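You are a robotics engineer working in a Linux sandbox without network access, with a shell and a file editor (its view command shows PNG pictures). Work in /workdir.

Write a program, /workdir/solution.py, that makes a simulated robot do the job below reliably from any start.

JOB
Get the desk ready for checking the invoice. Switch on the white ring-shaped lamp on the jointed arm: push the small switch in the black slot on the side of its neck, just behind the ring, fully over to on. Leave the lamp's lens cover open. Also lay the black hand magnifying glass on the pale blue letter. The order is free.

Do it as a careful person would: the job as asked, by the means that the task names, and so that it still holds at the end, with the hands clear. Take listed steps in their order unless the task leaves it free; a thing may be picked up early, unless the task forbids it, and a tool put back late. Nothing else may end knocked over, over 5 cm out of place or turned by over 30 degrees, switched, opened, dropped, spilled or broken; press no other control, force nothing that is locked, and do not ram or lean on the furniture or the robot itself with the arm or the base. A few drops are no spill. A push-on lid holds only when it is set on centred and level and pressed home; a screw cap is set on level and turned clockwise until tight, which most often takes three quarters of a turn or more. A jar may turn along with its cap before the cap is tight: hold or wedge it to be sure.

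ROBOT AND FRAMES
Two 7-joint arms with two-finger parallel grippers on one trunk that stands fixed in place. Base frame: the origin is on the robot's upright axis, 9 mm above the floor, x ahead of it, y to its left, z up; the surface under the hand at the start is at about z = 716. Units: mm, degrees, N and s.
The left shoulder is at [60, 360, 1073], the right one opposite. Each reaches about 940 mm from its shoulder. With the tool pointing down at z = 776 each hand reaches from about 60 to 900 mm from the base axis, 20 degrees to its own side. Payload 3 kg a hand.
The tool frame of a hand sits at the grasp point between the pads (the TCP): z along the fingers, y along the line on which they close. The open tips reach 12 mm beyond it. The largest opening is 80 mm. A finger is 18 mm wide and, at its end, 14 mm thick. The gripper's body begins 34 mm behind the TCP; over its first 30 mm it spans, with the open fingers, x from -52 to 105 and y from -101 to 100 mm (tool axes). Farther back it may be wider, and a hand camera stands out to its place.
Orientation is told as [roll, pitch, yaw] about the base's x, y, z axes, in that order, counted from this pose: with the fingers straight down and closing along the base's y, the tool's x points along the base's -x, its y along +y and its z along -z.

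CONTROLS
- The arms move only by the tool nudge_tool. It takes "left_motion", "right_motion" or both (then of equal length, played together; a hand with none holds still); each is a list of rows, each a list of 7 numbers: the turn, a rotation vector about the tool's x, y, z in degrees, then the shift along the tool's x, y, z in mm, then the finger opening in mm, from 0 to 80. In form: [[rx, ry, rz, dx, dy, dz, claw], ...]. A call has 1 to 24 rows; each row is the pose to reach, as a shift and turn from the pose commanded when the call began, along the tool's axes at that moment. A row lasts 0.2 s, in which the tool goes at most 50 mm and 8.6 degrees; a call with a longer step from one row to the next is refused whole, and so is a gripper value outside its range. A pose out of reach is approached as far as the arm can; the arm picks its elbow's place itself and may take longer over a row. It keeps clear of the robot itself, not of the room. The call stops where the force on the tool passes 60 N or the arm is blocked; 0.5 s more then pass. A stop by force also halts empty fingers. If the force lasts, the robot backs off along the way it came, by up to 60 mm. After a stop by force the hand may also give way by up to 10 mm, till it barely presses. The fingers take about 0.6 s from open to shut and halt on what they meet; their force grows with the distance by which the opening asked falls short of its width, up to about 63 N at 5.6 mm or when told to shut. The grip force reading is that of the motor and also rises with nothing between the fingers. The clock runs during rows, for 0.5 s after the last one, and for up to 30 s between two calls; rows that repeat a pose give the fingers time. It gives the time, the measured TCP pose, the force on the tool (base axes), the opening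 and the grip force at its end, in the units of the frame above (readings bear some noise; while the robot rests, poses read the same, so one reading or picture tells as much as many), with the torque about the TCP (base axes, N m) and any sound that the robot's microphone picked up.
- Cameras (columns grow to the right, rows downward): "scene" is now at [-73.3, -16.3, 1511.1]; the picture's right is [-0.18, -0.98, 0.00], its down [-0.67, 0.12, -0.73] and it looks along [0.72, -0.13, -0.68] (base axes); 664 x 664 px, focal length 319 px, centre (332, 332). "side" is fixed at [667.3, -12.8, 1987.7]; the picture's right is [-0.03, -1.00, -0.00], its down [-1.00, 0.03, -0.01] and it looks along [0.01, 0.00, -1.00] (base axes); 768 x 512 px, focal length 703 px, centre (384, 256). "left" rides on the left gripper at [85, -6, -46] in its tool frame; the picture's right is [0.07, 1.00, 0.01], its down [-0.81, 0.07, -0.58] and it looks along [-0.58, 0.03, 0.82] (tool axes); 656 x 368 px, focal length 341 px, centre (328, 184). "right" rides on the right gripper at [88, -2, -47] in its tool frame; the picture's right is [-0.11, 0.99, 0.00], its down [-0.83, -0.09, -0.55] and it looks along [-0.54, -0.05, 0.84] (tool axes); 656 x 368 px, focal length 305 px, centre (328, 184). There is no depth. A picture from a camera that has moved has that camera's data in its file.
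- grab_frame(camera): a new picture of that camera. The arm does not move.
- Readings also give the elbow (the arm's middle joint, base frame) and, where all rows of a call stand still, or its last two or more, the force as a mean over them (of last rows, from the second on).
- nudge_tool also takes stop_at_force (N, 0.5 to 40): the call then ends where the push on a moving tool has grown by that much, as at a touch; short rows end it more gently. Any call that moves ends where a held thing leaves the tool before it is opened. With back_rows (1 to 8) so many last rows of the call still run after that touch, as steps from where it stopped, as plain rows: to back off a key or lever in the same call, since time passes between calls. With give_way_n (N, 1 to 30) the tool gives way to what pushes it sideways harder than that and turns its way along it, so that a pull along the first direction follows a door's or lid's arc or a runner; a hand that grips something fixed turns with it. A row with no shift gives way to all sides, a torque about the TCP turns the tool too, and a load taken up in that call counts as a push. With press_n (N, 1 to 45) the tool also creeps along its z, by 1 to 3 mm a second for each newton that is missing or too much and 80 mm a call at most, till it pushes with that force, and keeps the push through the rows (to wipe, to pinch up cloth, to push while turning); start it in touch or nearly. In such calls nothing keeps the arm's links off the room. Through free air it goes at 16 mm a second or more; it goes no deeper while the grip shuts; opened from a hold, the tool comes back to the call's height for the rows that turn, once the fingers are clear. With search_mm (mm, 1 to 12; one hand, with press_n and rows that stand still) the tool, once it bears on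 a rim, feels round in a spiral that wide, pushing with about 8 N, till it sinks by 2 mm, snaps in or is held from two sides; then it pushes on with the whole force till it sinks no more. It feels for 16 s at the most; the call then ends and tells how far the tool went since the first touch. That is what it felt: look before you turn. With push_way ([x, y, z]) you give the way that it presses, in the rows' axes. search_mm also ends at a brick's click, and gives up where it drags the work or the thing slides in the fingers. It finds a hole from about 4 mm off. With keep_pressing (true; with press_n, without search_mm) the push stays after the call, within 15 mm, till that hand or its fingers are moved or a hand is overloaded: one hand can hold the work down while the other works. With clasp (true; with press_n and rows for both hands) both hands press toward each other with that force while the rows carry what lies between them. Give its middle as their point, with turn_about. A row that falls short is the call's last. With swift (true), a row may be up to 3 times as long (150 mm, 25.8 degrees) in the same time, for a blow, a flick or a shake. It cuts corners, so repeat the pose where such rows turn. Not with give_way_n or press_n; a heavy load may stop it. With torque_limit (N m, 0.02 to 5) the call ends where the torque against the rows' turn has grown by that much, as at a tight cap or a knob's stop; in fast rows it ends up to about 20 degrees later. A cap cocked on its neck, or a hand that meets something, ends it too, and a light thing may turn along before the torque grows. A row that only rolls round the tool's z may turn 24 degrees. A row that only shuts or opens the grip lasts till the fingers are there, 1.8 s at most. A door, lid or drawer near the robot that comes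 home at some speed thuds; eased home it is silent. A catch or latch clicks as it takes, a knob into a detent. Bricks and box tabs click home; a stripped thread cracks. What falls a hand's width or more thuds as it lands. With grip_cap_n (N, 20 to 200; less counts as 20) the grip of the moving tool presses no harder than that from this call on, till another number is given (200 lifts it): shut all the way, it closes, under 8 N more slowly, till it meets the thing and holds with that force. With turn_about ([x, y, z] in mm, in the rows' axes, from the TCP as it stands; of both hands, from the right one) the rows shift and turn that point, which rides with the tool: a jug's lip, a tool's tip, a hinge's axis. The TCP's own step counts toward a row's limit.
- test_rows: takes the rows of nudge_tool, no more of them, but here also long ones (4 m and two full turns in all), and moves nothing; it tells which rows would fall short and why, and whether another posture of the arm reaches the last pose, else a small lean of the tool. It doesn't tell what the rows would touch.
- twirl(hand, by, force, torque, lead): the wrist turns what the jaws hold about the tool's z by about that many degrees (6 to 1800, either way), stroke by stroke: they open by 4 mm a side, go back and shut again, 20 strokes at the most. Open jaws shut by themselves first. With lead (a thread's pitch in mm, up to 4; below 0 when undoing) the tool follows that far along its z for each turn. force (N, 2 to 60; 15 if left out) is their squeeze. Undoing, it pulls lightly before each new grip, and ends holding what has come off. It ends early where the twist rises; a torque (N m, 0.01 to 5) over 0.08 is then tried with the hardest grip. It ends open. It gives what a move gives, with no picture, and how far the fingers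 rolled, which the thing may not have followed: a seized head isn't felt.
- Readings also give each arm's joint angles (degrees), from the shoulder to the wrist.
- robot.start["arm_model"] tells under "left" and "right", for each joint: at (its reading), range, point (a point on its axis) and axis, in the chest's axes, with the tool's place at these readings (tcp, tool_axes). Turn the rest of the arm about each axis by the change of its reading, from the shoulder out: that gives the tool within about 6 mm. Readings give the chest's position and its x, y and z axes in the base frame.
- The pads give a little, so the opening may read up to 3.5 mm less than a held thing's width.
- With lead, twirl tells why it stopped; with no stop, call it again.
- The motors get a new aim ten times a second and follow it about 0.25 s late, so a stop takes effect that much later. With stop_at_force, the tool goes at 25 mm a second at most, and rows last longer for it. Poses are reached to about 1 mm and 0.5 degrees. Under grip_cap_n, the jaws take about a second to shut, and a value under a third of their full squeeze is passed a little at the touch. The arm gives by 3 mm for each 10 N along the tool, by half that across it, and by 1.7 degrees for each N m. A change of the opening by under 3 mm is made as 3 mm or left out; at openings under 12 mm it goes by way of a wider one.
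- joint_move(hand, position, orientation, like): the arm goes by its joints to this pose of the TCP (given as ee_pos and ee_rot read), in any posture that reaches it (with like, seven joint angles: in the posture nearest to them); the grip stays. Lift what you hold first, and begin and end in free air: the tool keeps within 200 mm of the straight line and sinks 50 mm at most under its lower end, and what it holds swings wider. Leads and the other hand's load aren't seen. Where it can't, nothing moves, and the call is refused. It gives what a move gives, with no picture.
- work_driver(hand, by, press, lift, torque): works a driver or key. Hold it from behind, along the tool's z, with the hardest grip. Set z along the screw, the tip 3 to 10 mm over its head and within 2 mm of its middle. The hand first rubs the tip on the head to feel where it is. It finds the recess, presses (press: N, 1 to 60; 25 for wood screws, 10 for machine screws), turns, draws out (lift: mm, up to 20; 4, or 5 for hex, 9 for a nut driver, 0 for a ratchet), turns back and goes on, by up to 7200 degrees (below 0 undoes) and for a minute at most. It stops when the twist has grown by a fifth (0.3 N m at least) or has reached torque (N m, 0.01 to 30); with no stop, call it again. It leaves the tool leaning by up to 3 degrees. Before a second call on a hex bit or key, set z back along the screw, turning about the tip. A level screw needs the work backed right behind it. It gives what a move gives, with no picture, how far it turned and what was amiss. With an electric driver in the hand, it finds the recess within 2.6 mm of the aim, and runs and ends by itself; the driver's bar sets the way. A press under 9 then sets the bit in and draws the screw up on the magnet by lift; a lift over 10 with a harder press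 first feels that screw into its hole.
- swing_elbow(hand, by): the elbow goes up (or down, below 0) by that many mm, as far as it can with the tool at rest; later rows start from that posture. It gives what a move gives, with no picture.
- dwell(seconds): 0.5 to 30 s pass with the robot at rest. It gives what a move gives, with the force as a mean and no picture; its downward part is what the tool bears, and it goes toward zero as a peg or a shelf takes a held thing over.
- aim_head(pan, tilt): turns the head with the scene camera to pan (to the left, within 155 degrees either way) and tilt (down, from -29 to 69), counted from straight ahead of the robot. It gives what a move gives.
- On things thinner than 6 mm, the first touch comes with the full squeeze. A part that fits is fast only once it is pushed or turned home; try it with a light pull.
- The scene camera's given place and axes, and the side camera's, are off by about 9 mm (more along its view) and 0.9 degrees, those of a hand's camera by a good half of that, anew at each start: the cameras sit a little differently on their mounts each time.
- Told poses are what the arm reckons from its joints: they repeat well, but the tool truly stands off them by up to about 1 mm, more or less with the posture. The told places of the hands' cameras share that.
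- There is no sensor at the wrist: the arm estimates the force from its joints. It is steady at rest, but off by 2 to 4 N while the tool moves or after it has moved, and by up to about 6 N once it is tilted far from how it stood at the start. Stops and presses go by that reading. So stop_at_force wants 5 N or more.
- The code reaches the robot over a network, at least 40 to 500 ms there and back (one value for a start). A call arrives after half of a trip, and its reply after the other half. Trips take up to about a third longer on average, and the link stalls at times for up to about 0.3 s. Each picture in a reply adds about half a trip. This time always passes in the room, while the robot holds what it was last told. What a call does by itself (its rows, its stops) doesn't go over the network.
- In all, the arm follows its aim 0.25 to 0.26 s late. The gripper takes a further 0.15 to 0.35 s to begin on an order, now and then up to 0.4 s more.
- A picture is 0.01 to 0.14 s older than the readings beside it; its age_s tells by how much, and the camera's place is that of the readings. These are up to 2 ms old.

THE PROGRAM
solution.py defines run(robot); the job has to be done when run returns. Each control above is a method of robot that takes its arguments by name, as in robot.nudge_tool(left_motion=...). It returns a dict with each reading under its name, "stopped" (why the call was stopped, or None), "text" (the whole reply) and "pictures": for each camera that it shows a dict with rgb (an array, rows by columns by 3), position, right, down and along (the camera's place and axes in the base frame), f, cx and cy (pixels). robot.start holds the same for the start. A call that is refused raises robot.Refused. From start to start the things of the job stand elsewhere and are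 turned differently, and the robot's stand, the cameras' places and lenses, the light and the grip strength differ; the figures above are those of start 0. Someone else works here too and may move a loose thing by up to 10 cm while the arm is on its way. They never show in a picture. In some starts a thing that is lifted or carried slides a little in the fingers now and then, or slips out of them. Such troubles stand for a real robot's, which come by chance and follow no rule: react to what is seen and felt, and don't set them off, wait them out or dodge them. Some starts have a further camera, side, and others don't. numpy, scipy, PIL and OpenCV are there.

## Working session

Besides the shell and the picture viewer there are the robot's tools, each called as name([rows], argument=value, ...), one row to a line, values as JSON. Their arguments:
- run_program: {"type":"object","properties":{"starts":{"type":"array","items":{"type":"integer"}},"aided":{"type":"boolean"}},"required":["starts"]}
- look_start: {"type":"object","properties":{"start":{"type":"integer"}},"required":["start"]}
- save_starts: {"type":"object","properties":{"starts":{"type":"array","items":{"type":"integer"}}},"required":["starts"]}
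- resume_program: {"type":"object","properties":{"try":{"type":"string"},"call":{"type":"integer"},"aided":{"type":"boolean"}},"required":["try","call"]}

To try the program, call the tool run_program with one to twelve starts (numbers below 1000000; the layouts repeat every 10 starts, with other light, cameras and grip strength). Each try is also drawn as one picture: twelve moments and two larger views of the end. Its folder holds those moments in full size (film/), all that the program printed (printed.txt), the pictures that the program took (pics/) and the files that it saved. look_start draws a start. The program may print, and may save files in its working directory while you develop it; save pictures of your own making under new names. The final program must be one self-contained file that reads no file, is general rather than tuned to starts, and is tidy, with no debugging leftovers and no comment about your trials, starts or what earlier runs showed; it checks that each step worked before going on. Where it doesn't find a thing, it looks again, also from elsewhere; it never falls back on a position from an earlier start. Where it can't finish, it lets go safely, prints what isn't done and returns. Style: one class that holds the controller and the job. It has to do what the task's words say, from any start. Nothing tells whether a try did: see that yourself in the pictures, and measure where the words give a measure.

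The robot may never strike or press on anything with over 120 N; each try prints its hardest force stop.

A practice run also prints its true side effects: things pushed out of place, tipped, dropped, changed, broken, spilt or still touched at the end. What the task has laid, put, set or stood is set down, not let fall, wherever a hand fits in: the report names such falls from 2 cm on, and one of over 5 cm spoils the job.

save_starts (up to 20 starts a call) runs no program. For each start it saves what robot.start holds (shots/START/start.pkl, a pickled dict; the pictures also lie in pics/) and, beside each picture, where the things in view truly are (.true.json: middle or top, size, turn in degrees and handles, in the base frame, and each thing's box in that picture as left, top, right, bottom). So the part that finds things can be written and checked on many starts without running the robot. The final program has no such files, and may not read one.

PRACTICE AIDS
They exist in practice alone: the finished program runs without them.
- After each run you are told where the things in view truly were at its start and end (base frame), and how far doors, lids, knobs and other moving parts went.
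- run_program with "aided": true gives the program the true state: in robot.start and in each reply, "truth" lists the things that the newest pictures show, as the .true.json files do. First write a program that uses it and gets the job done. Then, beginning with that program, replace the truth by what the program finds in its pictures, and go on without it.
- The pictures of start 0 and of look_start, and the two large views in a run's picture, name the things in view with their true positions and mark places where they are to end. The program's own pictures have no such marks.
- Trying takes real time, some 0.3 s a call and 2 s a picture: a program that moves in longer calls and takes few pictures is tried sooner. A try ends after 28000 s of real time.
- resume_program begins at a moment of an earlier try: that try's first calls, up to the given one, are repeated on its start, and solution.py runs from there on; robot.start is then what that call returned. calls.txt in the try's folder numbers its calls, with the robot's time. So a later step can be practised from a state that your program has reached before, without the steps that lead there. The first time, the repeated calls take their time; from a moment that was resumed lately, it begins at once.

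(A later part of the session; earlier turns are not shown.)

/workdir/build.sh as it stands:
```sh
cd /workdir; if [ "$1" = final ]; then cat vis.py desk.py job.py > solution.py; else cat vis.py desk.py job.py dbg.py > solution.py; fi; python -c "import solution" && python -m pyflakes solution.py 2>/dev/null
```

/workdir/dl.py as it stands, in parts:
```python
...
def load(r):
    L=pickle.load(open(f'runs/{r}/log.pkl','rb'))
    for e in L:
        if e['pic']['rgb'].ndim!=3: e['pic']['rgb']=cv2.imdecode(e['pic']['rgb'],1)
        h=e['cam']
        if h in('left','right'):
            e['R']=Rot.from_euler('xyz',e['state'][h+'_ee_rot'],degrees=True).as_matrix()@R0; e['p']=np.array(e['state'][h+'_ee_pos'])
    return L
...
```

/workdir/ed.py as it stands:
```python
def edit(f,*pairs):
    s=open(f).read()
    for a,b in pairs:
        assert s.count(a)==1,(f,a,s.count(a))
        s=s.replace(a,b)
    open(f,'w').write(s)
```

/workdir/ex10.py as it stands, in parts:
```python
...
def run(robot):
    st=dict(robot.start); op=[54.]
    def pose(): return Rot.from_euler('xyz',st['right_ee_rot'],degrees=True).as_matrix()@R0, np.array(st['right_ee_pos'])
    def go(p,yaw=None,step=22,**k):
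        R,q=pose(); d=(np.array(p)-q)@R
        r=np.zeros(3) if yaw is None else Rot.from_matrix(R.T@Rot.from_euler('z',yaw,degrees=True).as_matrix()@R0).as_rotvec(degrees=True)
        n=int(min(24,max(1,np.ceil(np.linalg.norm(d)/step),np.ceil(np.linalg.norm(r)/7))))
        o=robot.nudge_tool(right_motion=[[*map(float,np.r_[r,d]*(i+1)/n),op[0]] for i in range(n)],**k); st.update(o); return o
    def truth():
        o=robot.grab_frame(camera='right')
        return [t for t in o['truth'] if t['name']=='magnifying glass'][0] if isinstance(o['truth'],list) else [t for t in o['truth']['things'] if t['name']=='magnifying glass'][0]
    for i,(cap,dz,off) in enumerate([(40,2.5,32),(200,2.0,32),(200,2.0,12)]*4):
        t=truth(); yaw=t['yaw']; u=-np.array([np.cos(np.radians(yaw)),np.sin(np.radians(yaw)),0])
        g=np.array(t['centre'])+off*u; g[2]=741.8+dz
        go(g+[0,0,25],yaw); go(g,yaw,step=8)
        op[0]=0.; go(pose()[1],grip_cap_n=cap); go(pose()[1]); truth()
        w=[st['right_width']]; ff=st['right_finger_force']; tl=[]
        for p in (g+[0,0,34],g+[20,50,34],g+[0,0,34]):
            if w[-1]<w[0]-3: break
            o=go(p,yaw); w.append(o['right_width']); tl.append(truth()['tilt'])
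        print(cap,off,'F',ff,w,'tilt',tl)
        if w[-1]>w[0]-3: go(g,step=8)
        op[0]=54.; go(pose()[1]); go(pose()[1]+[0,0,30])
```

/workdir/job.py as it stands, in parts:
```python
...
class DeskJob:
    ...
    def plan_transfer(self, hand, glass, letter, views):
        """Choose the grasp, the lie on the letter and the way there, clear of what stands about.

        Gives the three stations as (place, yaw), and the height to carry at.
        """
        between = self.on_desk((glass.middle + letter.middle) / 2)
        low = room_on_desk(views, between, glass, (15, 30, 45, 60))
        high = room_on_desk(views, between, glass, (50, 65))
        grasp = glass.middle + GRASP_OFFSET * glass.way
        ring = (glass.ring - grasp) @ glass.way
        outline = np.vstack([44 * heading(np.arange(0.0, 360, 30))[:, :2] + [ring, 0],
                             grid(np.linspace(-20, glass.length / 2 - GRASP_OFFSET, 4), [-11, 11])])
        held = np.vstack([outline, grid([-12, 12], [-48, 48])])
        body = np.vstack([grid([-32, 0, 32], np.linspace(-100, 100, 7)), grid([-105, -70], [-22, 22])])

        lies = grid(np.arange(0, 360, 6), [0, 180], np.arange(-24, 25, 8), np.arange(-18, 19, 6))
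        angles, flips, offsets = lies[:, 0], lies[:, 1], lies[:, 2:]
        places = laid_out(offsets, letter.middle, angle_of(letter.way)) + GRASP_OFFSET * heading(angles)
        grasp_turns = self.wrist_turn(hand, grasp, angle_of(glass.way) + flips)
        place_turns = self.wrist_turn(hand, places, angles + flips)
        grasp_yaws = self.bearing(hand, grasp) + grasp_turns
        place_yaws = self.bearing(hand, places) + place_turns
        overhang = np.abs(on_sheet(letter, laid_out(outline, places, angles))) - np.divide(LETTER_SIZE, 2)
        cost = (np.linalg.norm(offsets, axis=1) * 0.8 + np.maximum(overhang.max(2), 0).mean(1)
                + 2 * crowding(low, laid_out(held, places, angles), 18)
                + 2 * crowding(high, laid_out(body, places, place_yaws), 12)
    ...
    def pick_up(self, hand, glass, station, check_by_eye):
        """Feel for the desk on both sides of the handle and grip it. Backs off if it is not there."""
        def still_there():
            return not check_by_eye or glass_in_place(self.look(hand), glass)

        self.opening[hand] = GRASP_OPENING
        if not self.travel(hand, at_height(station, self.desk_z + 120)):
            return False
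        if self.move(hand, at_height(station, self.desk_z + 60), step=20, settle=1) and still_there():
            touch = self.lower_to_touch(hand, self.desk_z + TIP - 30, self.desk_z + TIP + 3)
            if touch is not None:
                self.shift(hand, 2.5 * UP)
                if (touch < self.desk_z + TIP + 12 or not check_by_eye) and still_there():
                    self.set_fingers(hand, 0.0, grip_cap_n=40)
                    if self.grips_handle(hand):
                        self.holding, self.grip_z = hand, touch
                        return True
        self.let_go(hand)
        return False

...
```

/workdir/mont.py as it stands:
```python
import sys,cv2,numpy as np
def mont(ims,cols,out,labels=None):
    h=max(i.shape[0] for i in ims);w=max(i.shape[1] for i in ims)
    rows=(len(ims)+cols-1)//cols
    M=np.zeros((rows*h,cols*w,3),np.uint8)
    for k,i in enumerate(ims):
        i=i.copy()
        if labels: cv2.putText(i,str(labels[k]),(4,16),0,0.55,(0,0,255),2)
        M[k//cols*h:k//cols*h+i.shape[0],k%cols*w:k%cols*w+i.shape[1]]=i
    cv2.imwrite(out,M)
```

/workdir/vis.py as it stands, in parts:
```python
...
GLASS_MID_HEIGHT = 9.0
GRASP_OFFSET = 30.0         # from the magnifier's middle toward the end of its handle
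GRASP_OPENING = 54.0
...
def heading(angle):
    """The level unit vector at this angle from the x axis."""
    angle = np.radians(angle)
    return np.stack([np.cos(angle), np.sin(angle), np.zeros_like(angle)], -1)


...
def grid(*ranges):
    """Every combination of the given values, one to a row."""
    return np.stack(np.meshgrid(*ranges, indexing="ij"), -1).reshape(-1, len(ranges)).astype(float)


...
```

View /workdir/v/a.png

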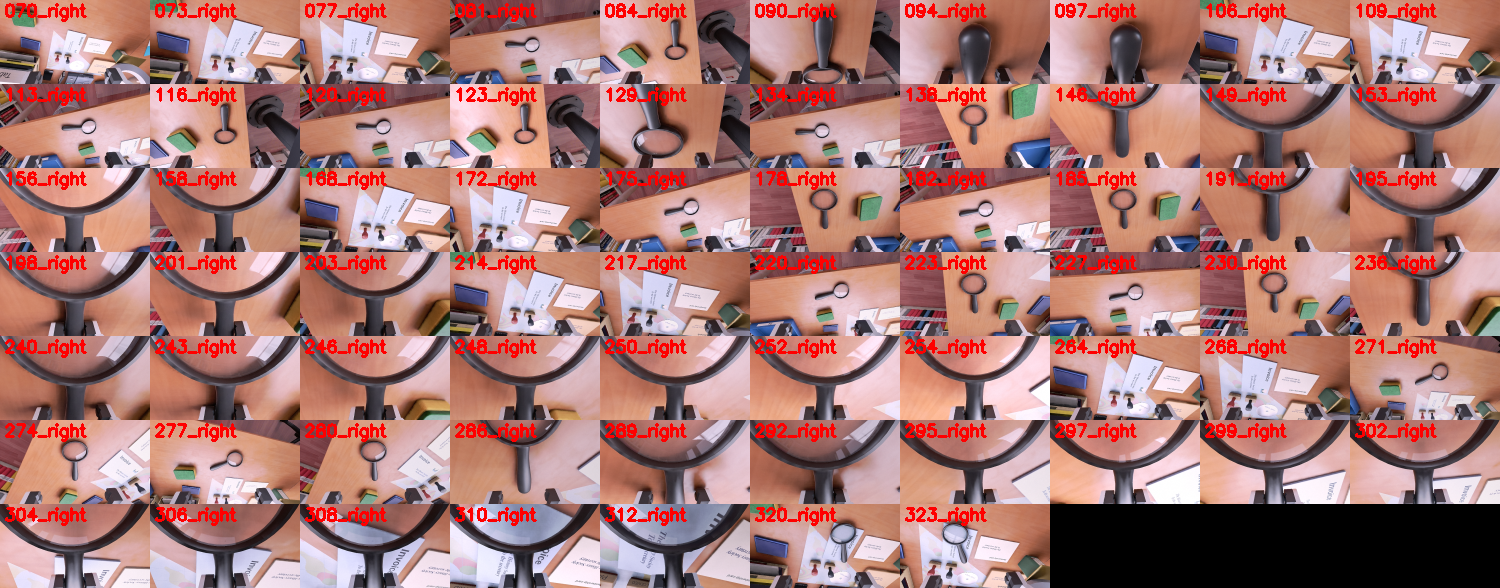

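```bash
cd /workdir && sh build.sh final && cp solution.py sol_final_3.py && awk 'length>118' solution.py
```

```text
(no output)
```

run_program(starts=[70,71,72,73,74,75,76,77,78,79,83,84])

```text
start 70: the program ran to its end; ended at 211 s after 194 calls; force stops 0; side effects: none; picture: runs/024_start70/film.png
truly, at the start (base frame, mm): magnifier lamp switch middle [833.0, 175.0, 1076.0], slid to 0.0 (shut 0.0, open 14.0); magnifying glass middle [503.0, -452.0, 725.0], turned 75.0 degrees; blue letter middle [764.0, -176.0, 719.0], turned -2.0 degrees; magnifier lamp lens cover middle [762.0, 85.0, 1067.0], turned to 104.6 degrees (shut 0.0, open 110.0); magnifier lamp head middle [807.0, 117.0, 965.0], turned to 10.0 degrees (shut -80.0, open 40.0); magnifier lamp upper arm middle [974.0, 235.0, 1163.0], turned to -15.0 degrees (shut -15.0, open 85.0)
truly, at the end (base frame, mm): magnifier lamp switch middle [828.0, 169.0, 1058.0], slid to 14.0 (shut 0.0, open 14.0); magnifying glass middle [760.0, -174.0, 729.0], turned 43.0 degrees; blue letter middle [769.0, -176.0, 719.0], turned -1.0 degrees
truly, parts that move: magnifier lamp switch slides from 0 (shut) to 14 (open) mm: 0 at the start, 0 to 14 on the way, 14 at the end; magnifier lamp lens cover turns from 0 (shut) to 110 (open) degrees: 104.6 at the start, 104.4 to 104.6 on the way, 104.4 at the end; magnifier lamp head turns from -80 (shut) to 40 (open) degrees: 10 at the start, 10 to 10 on the way, 10 at the end; magnifier lamp upper arm turns from -15 (shut) to 85 (open) degrees: -15 at the start, -15 to -14.9 on the way, -14.9 at the end; letter scale pan slides from -2 (shut) to 52 (open) mm: 35.7 at the start, 35.7 to 41.4 on the way, 41.4 at the end; radio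 power switch slides from 0 (shut) to 14 (open) mm: 0 at the start, 0 to 0 on the way, 0 at the end; radio volume dial turns from 0 (shut) to 240 (open) degrees: 0 at the start, 0 to 0 on the way, 0 at the end; radio tuning dial turns from 0 (shut) to 280 (open) degrees: 35 at the start, 35 to 35 on the way, 35 at the end
The lamp is switched on.
The magnifying glass lies on the blue letter.

start 71: the program ran to its end; ended at 122 s after 113 calls; force stops 0; side effects: none; picture: runs/024_start71/film.png
truly, at the start (base frame, mm): magnifier lamp switch middle [875.0, 112.0, 1087.0], slid to 0.0 (shut 0.0, open 14.0); magnifying glass middle [667.0, -386.0, 737.0], turned 98.0 degrees; blue letter middle [808.0, -316.0, 730.0], turned -7.0 degrees
truly, at the end (base frame, mm): magnifier lamp switch middle [868.0, 105.0, 1060.0], slid to 14.0 (shut 0.0, open 14.0); magnifying glass middle [801.0, -318.0, 741.0], turned 137.0 degrees; blue letter middle [810.0, -314.0, 730.0], turned -6.0 degrees
truly, parts that move: magnifier lamp switch slides from 0 (shut) to 14 (open) mm: 0 at the start, 0 to 14 on the way, 14 at the end; magnifier lamp lens cover turns from 0 (shut) to 110 (open) degrees: 104.9 at the start, 104.6 to 104.9 on the way, 104.6 at the end; magnifier lamp head turns from -80 (shut) to 40 (open) degrees: 10 at the start, 9.8 to 10 on the way, 9.8 at the end; magnifier lamp upper arm turns from -15 (shut) to 85 (open) degrees: -15 at the start, -15 to -15 on the way, -15 at the end; letter scale pan slides from -2 (shut) to 52 (open) mm: 35.9 at the start, 35.9 to 52 on the way, 52 at the end; radio power switch slides from 0 (shut) to 14 (open) mm: 0 at the start, 0 to 0 on the way, 0 at the end; radio volume dial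 turns from 0 (shut) to 240 (open) degrees: 0 at the start, 0 to 0 on the way, 0 at the end; radio tuning dial turns from 0 (shut) to 280 (open) degrees: 35 at the start, 35 to 35 on the way, 35 at the end
The lamp is switched on.
The magnifying glass lies on the blue letter.

start 72: the program ran to its end; ended at 304 s after 331 calls; force stops 0; side effects: none; picture: runs/024_start72/film.png
truly, at the start (base frame, mm): magnifier lamp switch middle [801.0, 269.0, 1079.0], slid to 0.0 (shut 0.0, open 14.0); magnifying glass middle [533.0, -310.0, 729.0], turned 1.0 degrees; blue letter middle [765.0, -128.0, 722.0], turned -92.0 degrees
truly, at the end (base frame, mm): magnifier lamp switch middle [796.0, 263.0, 1062.0], slid to 14.0 (shut 0.0, open 14.0); magnifying glass middle [753.0, -134.0, 733.0], turned 43.0 degrees; blue letter middle [768.0, -127.0, 722.0], turned -90.0 degrees
truly, parts that move: magnifier lamp switch slides from 0 (shut) to 14 (open) mm: 0 at the start, 0 to 14 on the way, 14 at the end; magnifier lamp lens cover turns from 0 (shut) to 110 (open) degrees: 103.6 at the start, 103.4 to 103.6 on the way, 103.4 at the end; magnifier lamp head turns from -80 (shut) to 40 (open) degrees: 10 at the start, 10 to 10 on the way, 10 at the end; magnifier lamp upper arm turns from -15 (shut) to 85 (open) degrees: -15 at the start, -15 to -14.9 on the way, -14.9 at the end; letter scale pan slides from -2 (shut) to 52 (open) mm: 35.9 at the start, 35.9 to 41.5 on the way, 41.5 at the end; radio power switch slides from 0 (shut) to 14 (open) mm: 0 at the start, 0 to 0 on the way, 0 at the end; radio volume dial turns from 0 (shut) to 240 (open) degrees: 0 at the start, 0 to 0 on the way, 0 at the end; radio tuning dial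 turns from 0 (shut) to 280 (open) degrees: 35 at the start, 35 to 35 on the way, 35 at the end
The lamp is switched on.
The magnifying glass lies on the blue letter.

start 73: the program ran to its end; ended at 111 s after 106 calls; force stops 0; side effects: none; picture: runs/024_start73/film.png
truly, at the start (base frame, mm): magnifier lamp switch middle [816.0, 271.0, 1089.0], slid to 0.0 (shut 0.0, open 14.0); magnifying glass middle [565.0, 27.0, 738.0], turned -82.0 degrees; blue letter middle [780.0, -110.0, 732.0], turned -89.0 degrees; magnifier lamp lens cover middle [752.0, 171.0, 1074.0], turned to 98.2 degrees (shut 0.0, open 110.0)
truly, at the end (base frame, mm): magnifier lamp switch middle [811.0, 265.0, 1072.0], slid to 14.0 (shut 0.0, open 14.0); magnifying glass middle [785.0, -113.0, 742.0], turned -58.0 degrees; blue letter middle [783.0, -108.0, 732.0], turned -88.0 degrees
truly, parts that move: magnifier lamp switch slides from 0 (shut) to 14 (open) mm: 0 at the start, 0 to 14 on the way, 14 at the end; magnifier lamp lens cover turns from 0 (shut) to 110 (open) degrees: 98.2 at the start, 98 to 98.2 on the way, 98 at the end; magnifier lamp upper arm turns from -15 (shut) to 85 (open) degrees: -15 at the start, -15 to -14.9 on the way, -14.9 at the end; magnifier lamp head turns from -80 (shut) to 40 (open) degrees: 10 at the start, 10 to 10 on the way, 10 at the end; letter scale pan slides from -2 (shut) to 52 (open) mm: 35.5 at the start, 35.5 to 40.2 on the way, 40.2 at the end; radio power switch slides from 0 (shut) to 14 (open) mm: 0 at the start, 0 to 0 on the way, 0 at the end; radio volume dial turns from 0 (shut) to 240 (open) degrees: 0 at the start, 0 to 0 on the way, 0 at the end; radio tuning dial turns from 0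 (shut) to 280 (open) degrees: 35 at the start, 35 to 35 on the way, 35 at the end
The lamp is switched on.
The magnifying glass lies on the blue letter.

start 74: the program ran to its end; ended at 160 s after 144 calls; force stops 0; side effects: none; picture: runs/024_start74/film.png
truly, at the start (base frame, mm): magnifier lamp switch middle [738.0, -491.0, 1089.0], slid to 0.0 (shut 0.0, open 14.0); magnifying glass middle [167.0, -817.0, 738.0], turned -139.0 degrees; blue letter middle [394.0, -767.0, 732.0], turned -36.0 degrees; magnifier lamp lens cover middle [627.0, -511.0, 1083.0], turned to 107.0 degrees (shut 0.0, open 110.0)
truly, at the end (base frame, mm): magnifier lamp switch middle [727.0, -490.0, 1062.0], slid to 14.0 (shut 0.0, open 14.0); magnifying glass middle [397.0, -769.0, 743.0], turned -89.0 degrees; blue letter middle [397.0, -767.0, 732.0], turned -35.0 degrees; magnifier lamp lens cover middle [623.0, -511.0, 1066.0], turned to 106.7 degrees (shut 0.0, open 110.0); small cabinet door middle [540.0, 817.0, 1079.0], turned to 10.3 degrees (shut 0.0, open 95.0); magnifier lamp head middle [679.0, -517.0, 963.0], turned to 9.7 degrees (shut -80.0, open 40.0)
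truly, parts that move: magnifier lamp switch slides from 0 (shut) to 14 (open) mm: 0 at the start, 0 to 14 on the way, 14 at the end; magnifier lamp lens cover turns from 0 (shut) to 110 (open) degrees: 107 at the start, 106.7 to 107 on the way, 106.7 at the end; small cabinet door turns from 0 (shut) to 95 (open) degrees: 10.3 at the start, 10.3 to 10.3 on the way, 10.3 at the end; magnifier lamp head turns from -80 (shut) to 40 (open) degrees: 10 at the start, 9.7 to 10 on the way, 9.7 at the end; magnifier lamp upper arm turns from -15 (shut) to 85 (open) degrees: -15 at the start, -15 to -15 on the way, -15 at the end; letter scale pan slides from -2 (shut) to 52 (open) mm: 35.9 at the start, 35.9 to 52 on the way, 52 at the end; radio power switch slides from 0 (shut) to 14 (open) mm: 0 at the start, 0 to 0 on the way, 0 at the end; radio volume dial turns from 0 (shut) to 240 (open) degrees: 0 at the start, 0 to 0 on the way, 0 at the end
The lamp is switched on.
The magnifying glass lies on the blue letter.

start 75: the program ran to its end; ended at 123 s after 114 calls; force stops 0; side effects: none; picture: runs/024_start75/film.png
truly, at the start (base frame, mm): magnifier lamp switch middle [695.0, 299.0, 1087.0], slid to 0.0 (shut 0.0, open 14.0); magnifying glass middle [404.0, -172.0, 737.0], turned 153.0 degrees; blue letter middle [653.0, -80.0, 730.0], turned 89.0 degrees; magnifier lamp lens cover middle [630.0, 205.0, 1078.0], turned to 104.3 degrees (shut 0.0, open 110.0); magnifier lamp upper arm middle [833.0, 367.0, 1174.0], turned to -15.0 degrees (shut -15.0, open 85.0); magnifier lamp head middle [674.0, 240.0, 976.0], turned to 10.0 degrees (shut -80.0, open 40.0); letter scale pan middle [633.0, 288.0, 851.0], slid to 35.9 (shut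 -2.0, open 52.0)
truly, at the end (base frame, mm): magnifier lamp switch middle [690.0, 293.0, 1070.0], slid to 14.0 (shut 0.0, open 14.0); magnifying glass middle [640.0, -82.0, 741.0], turned -90.0 degrees; blue letter middle [655.0, -79.0, 730.0], turned 90.0 degrees; magnifier lamp lens cover middle [630.0, 203.0, 1073.0], turned to 104.1 degrees (shut 0.0, open 110.0)
truly, parts that move: magnifier lamp switch slides from 0 (shut) to 14 (open) mm: 0 at the start, 0 to 14 on the way, 14 at the end; magnifier lamp lens cover turns from 0 (shut) to 110 (open) degrees: 104.3 at the start, 104.1 to 104.3 on the way, 104.1 at the end; magnifier lamp upper arm turns from -15 (shut) to 85 (open) degrees: -15 at the start, -15 to -14.9 on the way, -14.9 at the end; magnifier lamp head turns from -80 (shut) to 40 (open) degrees: 10 at the start, 10 to 10 on the way, 10 at the end; letter scale pan slides from -2 (shut) to 52 (open) mm: 35.9 at the start, 35.9 to 41.4 on the way, 41.4 at the end; radio power switch slides from 0 (shut) to 14 (open) mm: 0 at the start, 0 to 0 on the way, 0 at the end; radio volume dial turns from 0 (shut) to 240 (open) degrees: 0 at the start, 0 to 0 on the way, 0 at the end; radio tuning dial turns from 0 (shut) to 280 (open) degrees: 35 at the start, 35 to 35 on the way, 35 at the end
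The lamp is switched on.
The magnifying glass lies on the blue letter.

start 76: the program ran to its end; ended at 189 s after 166 calls; force stops 0; side effects: none; picture: runs/024_start76/film.png
truly, at the start (base frame, mm): magnifier lamp switch middle [809.0, 219.0, 1080.0], slid to 0.0 (shut 0.0, open 14.0); magnifying glass middle [504.0, -233.0, 730.0], turned 31.0 degrees; blue letter middle [741.0, -148.0, 723.0], turned -89.0 degrees
truly, at the end (base frame, mm): magnifier lamp switch middle [804.0, 213.0, 1062.0], slid to 14.0 (shut 0.0, open 14.0); magnifying glass middle [739.0, -151.0, 735.0], turned 36.0 degrees; blue letter middle [744.0, -147.0, 723.0], turned -87.0 degrees
truly, parts that move: magnifier lamp switch slides from 0 (shut) to 14 (open) mm: 0 at the start, 0 to 14 on the way, 14 at the end; magnifier lamp lens cover turns from 0 (shut) to 110 (open) degrees: 102.1 at the start, 101.9 to 102.1 on the way, 101.9 at the end; magnifier lamp upper arm turns from -15 (shut) to 85 (open) degrees: -15 at the start, -15 to -14.9 on the way, -14.9 at the end; magnifier lamp head turns from -80 (shut) to 40 (open) degrees: 10 at the start, 10 to 10 on the way, 10 at the end; letter scale pan slides from -2 (shut) to 52 (open) mm: 35.5 at the start, 35.5 to 42.1 on the way, 42.1 at the end; radio power switch slides from 0 (shut) to 14 (open) mm: 0 at the start, 0 to 0 on the way, 0 at the end; radio volume dial turns from 0 (shut) to 240 (open) degrees: 0 at the start, 0 to 0 on the way, 0 at the end; radio tuning dial turns from 0 (shut) to 280 (open) degrees: 35 at the start, 35 to 35 on the way, 35 at the end
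The lamp is switched on.
The magnifying glass lies on the blue letter.

start 77: the program ran to its end; ended at 172 s after 125 calls; force stops 0; side effects: none; picture: runs/024_start77/film.png
truly, at the start (base frame, mm): magnifier lamp switch middle [667.0, 388.0, 1076.0], slid to 0.0 (shut 0.0, open 14.0); magnifying glass middle [446.0, -244.0, 726.0], turned 95.0 degrees; blue letter middle [648.0, 23.0, 719.0], turned -76.0 degrees; magnifier lamp lens cover middle [606.0, 289.0, 1066.0], turned to 102.4 degrees (shut 0.0, open 110.0); magnifier lamp upper arm middle [800.0, 464.0, 1163.0], turned to -15.0 degrees (shut -15.0, open 85.0); magnifier lamp head middle [649.0, 328.0, 966.0], turned to 10.0 degrees (shut -80.0, open 40.0)
truly, at the end (base frame, mm): magnifier lamp switch middle [661.0, 380.0, 1049.0], slid to 14.0 (shut 0.0, open 14.0); magnifying glass middle [641.0, 16.0, 730.0], turned -50.0 degrees; blue letter middle [654.0, 24.0, 719.0], turned -74.0 degrees; magnifier lamp lens cover middle [605.0, 285.0, 1048.0], turned to 102.0 degrees (shut 0.0, open 110.0); magnifier lamp upper arm middle [796.0, 459.0, 1153.0], turned to -14.8 degrees (shut -15.0, open 85.0)
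truly, parts that move: magnifier lamp switch slides from 0 (shut) to 14 (open) mm: 0 at the start, 0 to 14 on the way, 14 at the end; magnifier lamp lens cover turns from 0 (shut) to 110 (open) degrees: 102.4 at the start, 102 to 102.4 on the way, 102 at the end; magnifier lamp upper arm turns from -15 (shut) to 85 (open) degrees: -15 at the start, -15 to -14.8 on the way, -14.8 at the end; magnifier lamp head turns from -80 (shut) to 40 (open) degrees: 10 at the start, 9.7 to 10 on the way, 9.7 at the end; letter scale pan slides from -2 (shut) to 52 (open) mm: 35.4 at the start, 35.4 to 52 on the way, 52 at the end; radio power switch slides from 0 (shut) to 14 (open) mm: 0 at the start, 0 to 0 on the way, 0 at the end; radio volume dial turns from 0 (shut) to 240 (open) degrees: 0 at the start, 0 to 0 on the way, 0 at the end; radio tuning dial turns from 0 (shut) to 280 (open) degrees: 35 at the start, 35 to 35 on the way, 35 at the end
The lamp is switched on.
The magnifying glass lies on the blue letter.

start 78: the program ran to its end; ended at 660 s after 556 calls; force stops 0; side effects: none; picture: runs/024_start78/film.png
truly, at the start (base frame, mm): magnifier lamp switch middle [901.0, 67.0, 1082.0], slid to 0.0 (shut 0.0, open 14.0); magnifying glass middle [579.0, -380.0, 731.0], turned -148.0 degrees; blue letter middle [806.0, -308.0, 725.0], turned -94.0 degrees; magnifier lamp lens cover middle [827.0, -21.0, 1073.0], turned to 104.4 degrees (shut 0.0, open 110.0); magnifier lamp head middle [874.0, 10.0, 971.0], turned to 10.0 degrees (shut -80.0, open 40.0); magnifier lamp upper arm middle [1044.0, 122.0, 1168.0], turned to -15.0 degrees (shut -15.0, open 85.0); letter scale pan middle [840.0, 55.0, 845.0], slid to 35.5 (shut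 -2.0, open 52.0)
truly, at the end (base frame, mm): magnifier lamp switch middle [896.0, 60.0, 1063.0], slid to 14.0 (shut 0.0, open 14.0); magnifying glass middle [786.0, -315.0, 735.0], turned -101.0 degrees; blue letter middle [815.0, -306.0, 724.0], turned -91.0 degrees
truly, parts that move: magnifier lamp switch slides from 0 (shut) to 14 (open) mm: 0 at the start, 0 to 14 on the way, 14 at the end; magnifier lamp lens cover turns from 0 (shut) to 110 (open) degrees: 104.4 at the start, 103.2 to 104.4 on the way, 103.2 at the end; magnifier lamp head turns from -80 (shut) to 40 (open) degrees: 10 at the start, 9.9 to 10 on the way, 9.9 at the end; magnifier lamp upper arm turns from -15 (shut) to 85 (open) degrees: -15 at the start, -15 to -14.9 on the way, -14.9 at the end; letter scale pan slides from -2 (shut) to 52 (open) mm: 35.5 at the start, 35.5 to 42.9 on the way, 42.9 at the end; radio power switch slides from 0 (shut) to 14 (open) mm: 0 at the start, 0 to 0 on the way, 0 at the end; radio volume dial turns from 0 (shut) to 240 (open) degrees: 0 at the start, 0 to 0 on the way, 0 at the end; radio tuning dial turns from 0 (shut) to 280 (open) degrees: 35 at the start, 35 to 35 on the way, 35 at the end
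The lamp is switched on.
Not done: laying the magnifying glass on the blue letter (it did not come to lie there).

start 79: the program ran to its end; ended at 274 s after 233 calls; force stops 0; side effects: none; picture: runs/024_start79/film.png
truly, at the start (base frame, mm): magnifier lamp switch middle [813.0, 315.0, 1076.0], slid to 0.0 (shut 0.0, open 14.0); magnifying glass middle [535.0, -235.0, 726.0], turned 31.0 degrees; blue letter middle [761.0, -125.0, 720.0], turned -3.0 degrees; magnifier lamp lens cover middle [746.0, 217.0, 1062.0], turned to 98.6 degrees (shut 0.0, open 110.0); magnifier lamp head middle [793.0, 256.0, 966.0], turned to 10.0 degrees (shut -80.0, open 40.0)
truly, at the end (base frame, mm): magnifier lamp switch middle [806.0, 308.0, 1049.0], slid to 14.0 (shut 0.0, open 14.0); magnifying glass middle [761.0, -124.0, 730.0], turned -32.0 degrees; blue letter middle [770.0, -123.0, 720.0], turned 0.0 degrees
truly, parts that move: magnifier lamp switch slides from 0 (shut) to 14 (open) mm: 0 at the start, 0 to 14 on the way, 14 at the end; magnifier lamp lens cover turns from 0 (shut) to 110 (open) degrees: 98.6 at the start, 97.9 to 98.6 on the way, 97.9 at the end; magnifier lamp head turns from -80 (shut) to 40 (open) degrees: 10 at the start, 9.9 to 10 on the way, 9.9 at the end; magnifier lamp upper arm turns from -15 (shut) to 85 (open) degrees: -15 at the start, -15 to -14.9 on the way, -14.9 at the end; letter scale pan slides from -2 (shut) to 52 (open) mm: 35.5 at the start, 35.5 to 52 on the way, 52 at the end; radio power switch slides from 0 (shut) to 14 (open) mm: 0 at the start, 0 to 0 on the way, 0 at the end; radio volume dial turns from 0 (shut) to 240 (open) degrees: 0 at the start, 0 to 0 on the way,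 0 at the end; radio tuning dial turns from 0 (shut) to 280 (open) degrees: 35 at the start, 35 to 35 on the way, 35 at the end
The lamp is switched on.
The magnifying glass lies on the blue letter.

start 83: the program ran to its end; ended at 180 s after 183 calls; force stops 0; side effects: none; picture: runs/024_start83/film.png
truly, at the start (base frame, mm): magnifier lamp switch middle [816.0, 271.0, 1089.0], slid to 0.0 (shut 0.0, open 14.0); magnifying glass middle [565.0, 26.0, 738.0], turned -82.0 degrees; blue letter middle [780.0, -110.0, 732.0], turned -89.0 degrees; magnifier lamp lens cover middle [752.0, 170.0, 1074.0], turned to 98.2 degrees (shut 0.0, open 110.0); magnifier lamp upper arm middle [949.0, 347.0, 1175.0], turned to -15.0 degrees (shut -15.0, open 85.0); magnifier lamp head middle [797.0, 211.0, 978.0], turned to 10.0 degrees (shut -80.0, open 40.0)
truly, at the end (base frame, mm): magnifier lamp switch middle [811.0, 265.0, 1072.0], slid to 14.0 (shut 0.0, open 14.0); magnifying glass middle [770.0, -108.0, 742.0], turned -70.0 degrees; blue letter middle [782.0, -109.0, 732.0], turned -88.0 degrees
truly, parts that move: magnifier lamp switch slides from 0 (shut) to 14 (open) mm: 0 at the start, 0 to 14 on the way, 14 at the end; magnifier lamp lens cover turns from 0 (shut) to 110 (open) degrees: 98.2 at the start, 98.1 to 98.2 on the way, 98.1 at the end; magnifier lamp upper arm turns from -15 (shut) to 85 (open) degrees: -15 at the start, -15 to -14.9 on the way, -14.9 at the end; magnifier lamp head turns from -80 (shut) to 40 (open) degrees: 10 at the start, 10 to 10 on the way, 10 at the end; letter scale pan slides from -2 (shut) to 52 (open) mm: 35.5 at the start, 35.5 to 39.8 on the way, 39.8 at the end; radio power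 switch slides from 0 (shut) to 14 (open) mm: 0 at the start, 0 to 0 on the way, 0 at the end; radio volume dial turns from 0 (shut) to 240 (open) degrees: 0 at the start, 0 to 0 on the way, 0 at the end; radio tuning dial turns from 0 (shut) to 280 (open) degrees: 35 at the start, 35 to 35 on the way, 35 at the end
The lamp is switched on.
The magnifying glass lies on the blue letter.

start 84: the program ran to its end; ended at 171 s after 147 calls; force stops 0; side effects: none; picture: runs/024_start84/film.png
truly, at the start (base frame, mm): magnifier lamp switch middle [738.0, -490.0, 1089.0], slid to 0.0 (shut 0.0, open 14.0); magnifying glass middle [167.0, -816.0, 738.0], turned -139.0 degrees; blue letter middle [394.0, -767.0, 732.0], turned -36.0 degrees; magnifier lamp lens cover middle [627.0, -511.0, 1083.0], turned to 107.0 degrees (shut 0.0, open 110.0); magnifier lamp head middle [681.0, -517.0, 978.0], turned to 10.0 degrees (shut -80.0, open 40.0)
truly, at the end (base frame, mm): magnifier lamp switch middle [728.0, -489.0, 1062.0], slid to 14.0 (shut 0.0, open 14.0); magnifying glass middle [398.0, -753.0, 743.0], turned -96.0 degrees; blue letter middle [398.0, -768.0, 732.0], turned -34.0 degrees; magnifier lamp lens cover middle [623.0, -511.0, 1065.0], turned to 106.5 degrees (shut 0.0, open 110.0); small cabinet door middle [540.0, 817.0, 1079.0], turned to 10.3 degrees (shut 0.0, open 95.0); magnifier lamp head middle [679.0, -517.0, 963.0], turned to 9.8 degrees (shut -80.0, open 40.0)
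truly, parts that move: magnifier lamp switch slides from 0 (shut) to 14 (open) mm: 0 at the start, 0 to 14 on the way, 14 at the end; magnifier lamp lens cover turns from 0 (shut) to 110 (open) degrees: 107 at the start, 106.5 to 107 on the way, 106.5 at the end; magnifier lamp head turns from -80 (shut) to 40 (open) degrees: 10 at the start, 9.8 to 10 on the way, 9.8 at the end; small cabinet door turns from 0 (shut) to 95 (open) degrees: 10.3 at the start, 10.3 to 10.3 on the way, 10.3 at the end; magnifier lamp upper arm turns from -15 (shut) to 85 (open) degrees: -15 at the start, -15 to -14.9 on the way, -14.9 at the end; letter scale pan slides from -2 (shut) to 52 (open) mm: 35.9 at the start, 35.9 to 52 on the way, 52 at the end; radio power switch slides from 0 (shut) to 14 (open) mm: 0 at the start, 0 to 0 on the way, 0 at the end; radio volume dial turns from 0 (shut) to 240 (open) degrees: 0 at the start, 0 to 0 on the way, 0 at the end
The lamp is switched on.
The magnifying glass lies on the blue letter.
```

```bash
cd /workdir; cat > sq.py <<'E'
import sys,glob,cv2,json,numpy as np
from mont import mont
# montage of a try's low (grip and carry) pictures
r,cols=sys.argv[1],int(sys.argv[2])
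fs=[f for f in sorted(glob.glob(f'runs/{r}/pics/*_right.png')) if json.load(open(f[:-3]+'json'))['position'][2]<835]
w=1500//cols
mont([cv2.resize(cv2.imread(f),(w,w*368//656),interpolation=cv2.INTER_AREA) for f in fs],cols,'v/a.png',[f.split('/')[-1][:3]+' %d'%json.load(open(f[:-3]+'json'))['position'][2] for f in fs])
E
python sq.py 024_start78 9
```

```text
(no output)
```

View /workdir/v/a.png

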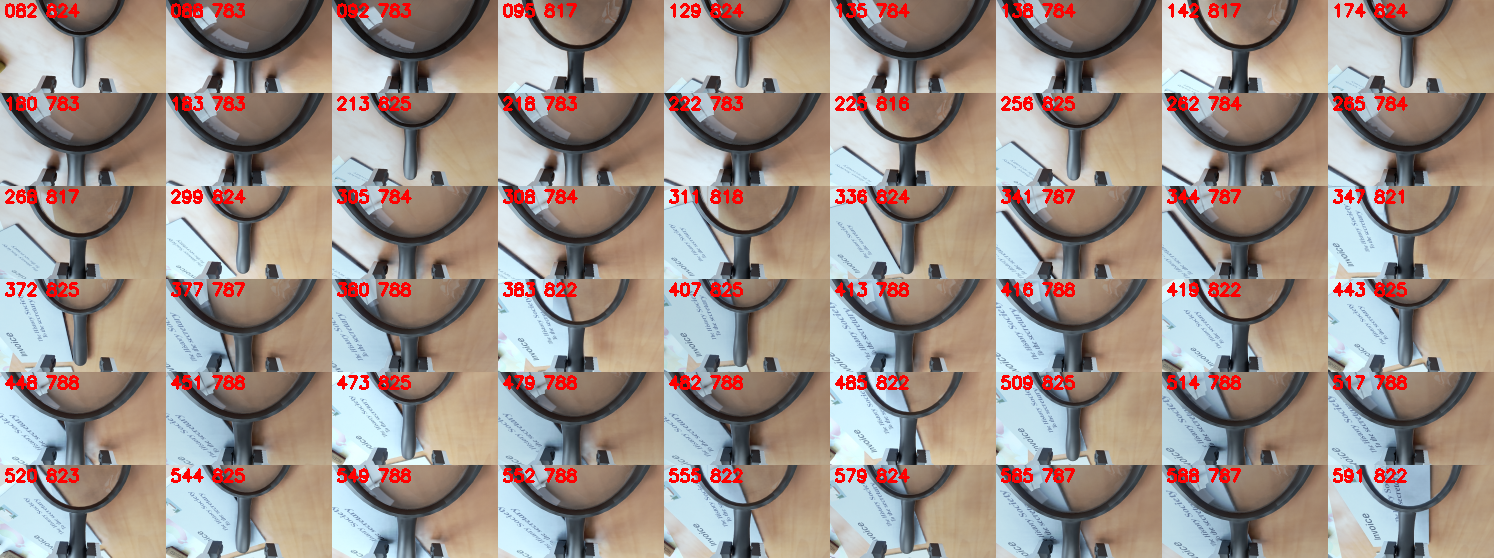

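```bash
cd /workdir; grep -n grab runs/024_start78/calls.txt | sed -n '14,22p' | tr '\n' ';'; ls runs/024_start78/pics | grep png | sed -n '5,30p' | cut -c1-3 | tr '\n' ' '; python - <<'E'
s=open('ex10.py').read()
s=s.replace("[(40,2.5,32),(200,2.0,32),(200,2.0,12)]*4","[(40,2.5,30),(200,2.5,30),(200,2.5,20),(200,2.5,10),(40,2.5,10),(200,2.5,4),(40,2.5,4),(200,2.5,45)]*2")
s=s.replace("741.8+dz","734.6+dz").replace("print(cap,off,'F',ff,w,'tilt',tl)","print(cap,off,'F',ff,w,'tilt',tl,'M',st['right_torque'])")
s=s.replace("g=np.array(t['centre'])","yaw=(yaw+180+180)%360-180; g=np.array(t['centre'])")
open('ex11.py','w').write(s)
E
python -c "
import json,numpy as np
for n in ('082','088','092'):
    j=json.load(open('runs/024_start78/pics/%s_right.json'%n)); print(j['position'],j['along'])"
```

```text
58:58 73.8 s grab_frame;61:61 79.7 s grab_frame;64:64 82.4 s grab_frame;69:69 86.8 s grab_frame;74:74 94.5 s grab_frame;77:77 97.7 s grab_frame;80:80 100.3 s grab_frame;89:89 112.7 s grab_frame;92:92 115.0 s grab_frame;006 011 014 018 021 044 048 051 053 056 058 062 065 069 073 076 082 088 092 095 106 110 113 117 120 123 [530.0, -404.8, 824.8] [0.4824, 0.2875, -0.8274]
[530.3, -404.9, 783.6] [0.4823, 0.2873, -0.8276]
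[530.3, -404.9, 783.6] [0.4825, 0.2873, -0.8275]
```

```bash
cd /workdir && cp ex11.py solution.py
```

```text
(no output)
```

resume_program(try="024_start78", call=74, aided=true)

```text
start 78: the program ran to its end; ended at 324 s after 228 calls; force stops 0; side effects: magnifying glass was let fall 2 cm into its place; picture: runs/025_start78/film.png
truly, at the start (base frame, mm): magnifier lamp switch middle [901.0, 67.0, 1082.0], slid to 0.0 (shut 0.0, open 14.0); magnifying glass middle [579.0, -380.0, 731.0], turned -148.0 degrees; blue letter middle [806.0, -308.0, 725.0], turned -94.0 degrees; magnifier lamp lens cover middle [827.0, -21.0, 1073.0], turned to 104.4 degrees (shut 0.0, open 110.0); magnifier lamp head middle [874.0, 10.0, 971.0], turned to 10.0 degrees (shut -80.0, open 40.0); magnifier lamp upper arm middle [1044.0, 122.0, 1168.0], turned to -15.0 degrees (shut -15.0, open 85.0); letter scale pan middle [840.0, 55.0, 845.0], slid to 35.5 (shut -2.0, open 52.0)
truly, at the end (base frame, mm): magnifier lamp switch middle [896.0, 61.0, 1066.0], slid to 14.0 (shut 0.0, open 14.0); magnifying glass middle [648.0, -249.0, 731.0], turned -145.0 degrees; blue letter middle [808.0, -307.0, 725.0], turned -93.0 degrees; cream letter middle [821.0, -121.0, 724.0], turned -90.0 degrees; received stamp middle [934.0, -290.0, 757.0], turned -94.0 degrees; desk pad middle [934.0, -137.0, 720.0], turned -94.0 degrees; paid stamp middle [930.0, -357.0, 757.0], turned -94.0 degrees; letter scale pan middle [841.0, 56.0, 841.0], slid to 39.4 (shut -2.0, open 52.0); letter scale middle [845.0, 55.0, 761.0], turned -94.0 degrees; sponge middle [708.0, -518.0, 738.0]; magnifier lamp head middle [875.0, 7.0, 967.0], turned to 10.0 degrees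 (shut -80.0, open 40.0); music disc middle [1027.0, -201.0, 724.0], turned -113.0 degrees; magnifier lamp lens cover middle [828.0, -24.0, 1069.0], turned to 104.2 degrees (shut 0.0, open 110.0); ink pad middle [855.0, -518.0, 727.0], turned -106.0 degrees; brown packet middle [1003.0, 1.0, 732.0], turned -92.0 degrees
truly, parts that move: magnifier lamp switch slides from 0 (shut) to 14 (open) mm: 0 at the start, 0 to 14 on the way, 14 at the end; magnifier lamp lens cover turns from 0 (shut) to 110 (open) degrees: 104.4 at the start, 104.2 to 104.4 on the way, 104.2 at the end; magnifier lamp head turns from -80 (shut) to 40 (open) degrees: 10 at the start, 10 to 10 on the way, 10 at the end; magnifier lamp upper arm turns from -15 (shut) to 85 (open) degrees: -15 at the start, -15 to -14.9 on the way, -14.9 at the end; letter scale pan slides from -2 (shut) to 52 (open) mm: 35.5 at the start, 35.5 to 39.4 on the way, 39.4 at the end; radio power switch slides from 0 (shut) to 14 (open) mm: 0 at the start, 0 to 0 on the way, 0 at the end; radio volume dial turns from 0 (shut) to 240 (open) degrees: 0 at the start, 0 to 0 on the way, 0 at the end; radio tuning dial turns from 0 (shut) to 280 (open) degrees: 35 at the start, 35 to 35 on the way, 35 at the end
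40 30 F 36.5 [21.4, 21.4, 21.4, 21.4] tilt [14, 14, 14] M [-0.1, 0.22, 0.1]
200 30 F 49.0 [21.4, 21.4, 21.4, 20.1] tilt [14, 14, 15] M [0.06, 0.04, 0.03]
200 20 F 48.6 [19.5, 19.5, 18.9, 18.9] tilt [16, 15, 15] M [-0.23, 0.28, 0.06]
200 10 F 49.3 [17.7, 17.7, 17.7, 17.7] tilt [0, 0, 4] M [-0.03, 0.15, 0.07]
40 10 F 36.6 [18.0, 18.0, 18.0, 18.0] tilt [1, 1, 0] M [-0.19, 0.0, 0.13]
200 4 F 48.7 [17.4, 0.0] tilt [0] M [0.02, 0.14, 0.05]
40 4 F 38.9 [17.7, 17.7, 17.7, 17.7] tilt [1, 1, 0] M [0.13, 0.09, 0.01]
200 45 F 49.1 [24.2, 24.2, 24.2, 24.2] tilt [12, 13, 12] M [0.02, 0.11, 0.11]
40 30 F 36.9 [21.4, 21.4, 22.3, 0.0] tilt [15, 0, 0] M [0.06, 0.11, -0.06]
200 30 F 48.8 [21.4, 21.4, 21.4, 21.4] tilt [12, 12, 13] M [-0.01, 0.05, 0.19]
200 20 F 48.6 [19.5, 19.5, 19.5, 19.2] tilt [1, 2, 16] M [-0.01, -0.06, 0.1]
200 10 F 48.9 [17.7, 17.7, 17.7, 17.7] tilt [0, 0, 0] M [0.1, 0.16, 0.16]
40 10 F 39.1 [17.7, 17.7, 2.5] tilt [1, 0] M [-0.06, -0.09, 0.21]
200 4 F 49.1 [17.4, 17.4, 17.4, 17.4] tilt [0, 1, 0] M [-0.11, 0.23, 0.09]
40 4 F 39.5 [17.7, 17.7, 17.7, 17.4] tilt [0, 0, 5] M [-0.01, 0.05, -0.08]
200 45 F 49.6 [23.9, 23.9, 0.0] tilt [1, 0] M [-0.08, 0.06, 0.14]
```

```bash
cd /workdir && grep -n "GRASP_OFFSET\|GRASP_FROM\|grip_cap" vis.py desk.py job.py && cp job.py job_v4.py && cp vis.py vis_v4.py && python - <<'E'
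from ed import edit
edit('vis.py',('''GRASP_OFFSET = 30.0         # from the magnifier's middle toward the end of its handle''','''GRASP_FROM_RING = 59.0      # on the handle's neck, so that the lens's weight has little leverage'''))
edit('job.py',('''        grasp = glass.middle + GRASP_OFFSET * glass.way
        ring = (glass.ring - grasp) @ glass.way
        outline = np.vstack([44 * heading(np.arange(0.0, 360, 30))[:, :2] + [ring, 0],
                             grid(np.linspace(-20, glass.length / 2 - GRASP_OFFSET, 4), [-11, 11])])
''','''        grasp = glass.ring + GRASP_FROM_RING * glass.way
        off_middle = (grasp - glass.middle) @ glass.way
        outline = np.vstack([44 * heading(np.arange(0.0, 360, 30))[:, :2],
                             grid(np.linspace(65, glass.length - 42, 4), [-11, 11])]) - [GRASP_FROM_RING, 0]
'''),('+ GRASP_OFFSET * heading(angles)','+ off_middle * heading(angles)'),('grip_cap_n=40','grip_cap_n=55'))
E
sh build.sh
```

```text
vis.py:41:GRASP_OFFSET = 30.0         # from the magnifier's middle toward the end of its handle
job.py:537:        grasp = glass.middle + GRASP_OFFSET * glass.way
job.py:540:                             grid(np.linspace(-20, glass.length / 2 - GRASP_OFFSET, 4), [-11, 11])])
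job.py:546:        places = laid_out(offsets, letter.middle, angle_of(letter.way)) + GRASP_OFFSET * heading(angles)
job.py:604:                    self.set_fingers(hand, 0.0, grip_cap_n=40)
```

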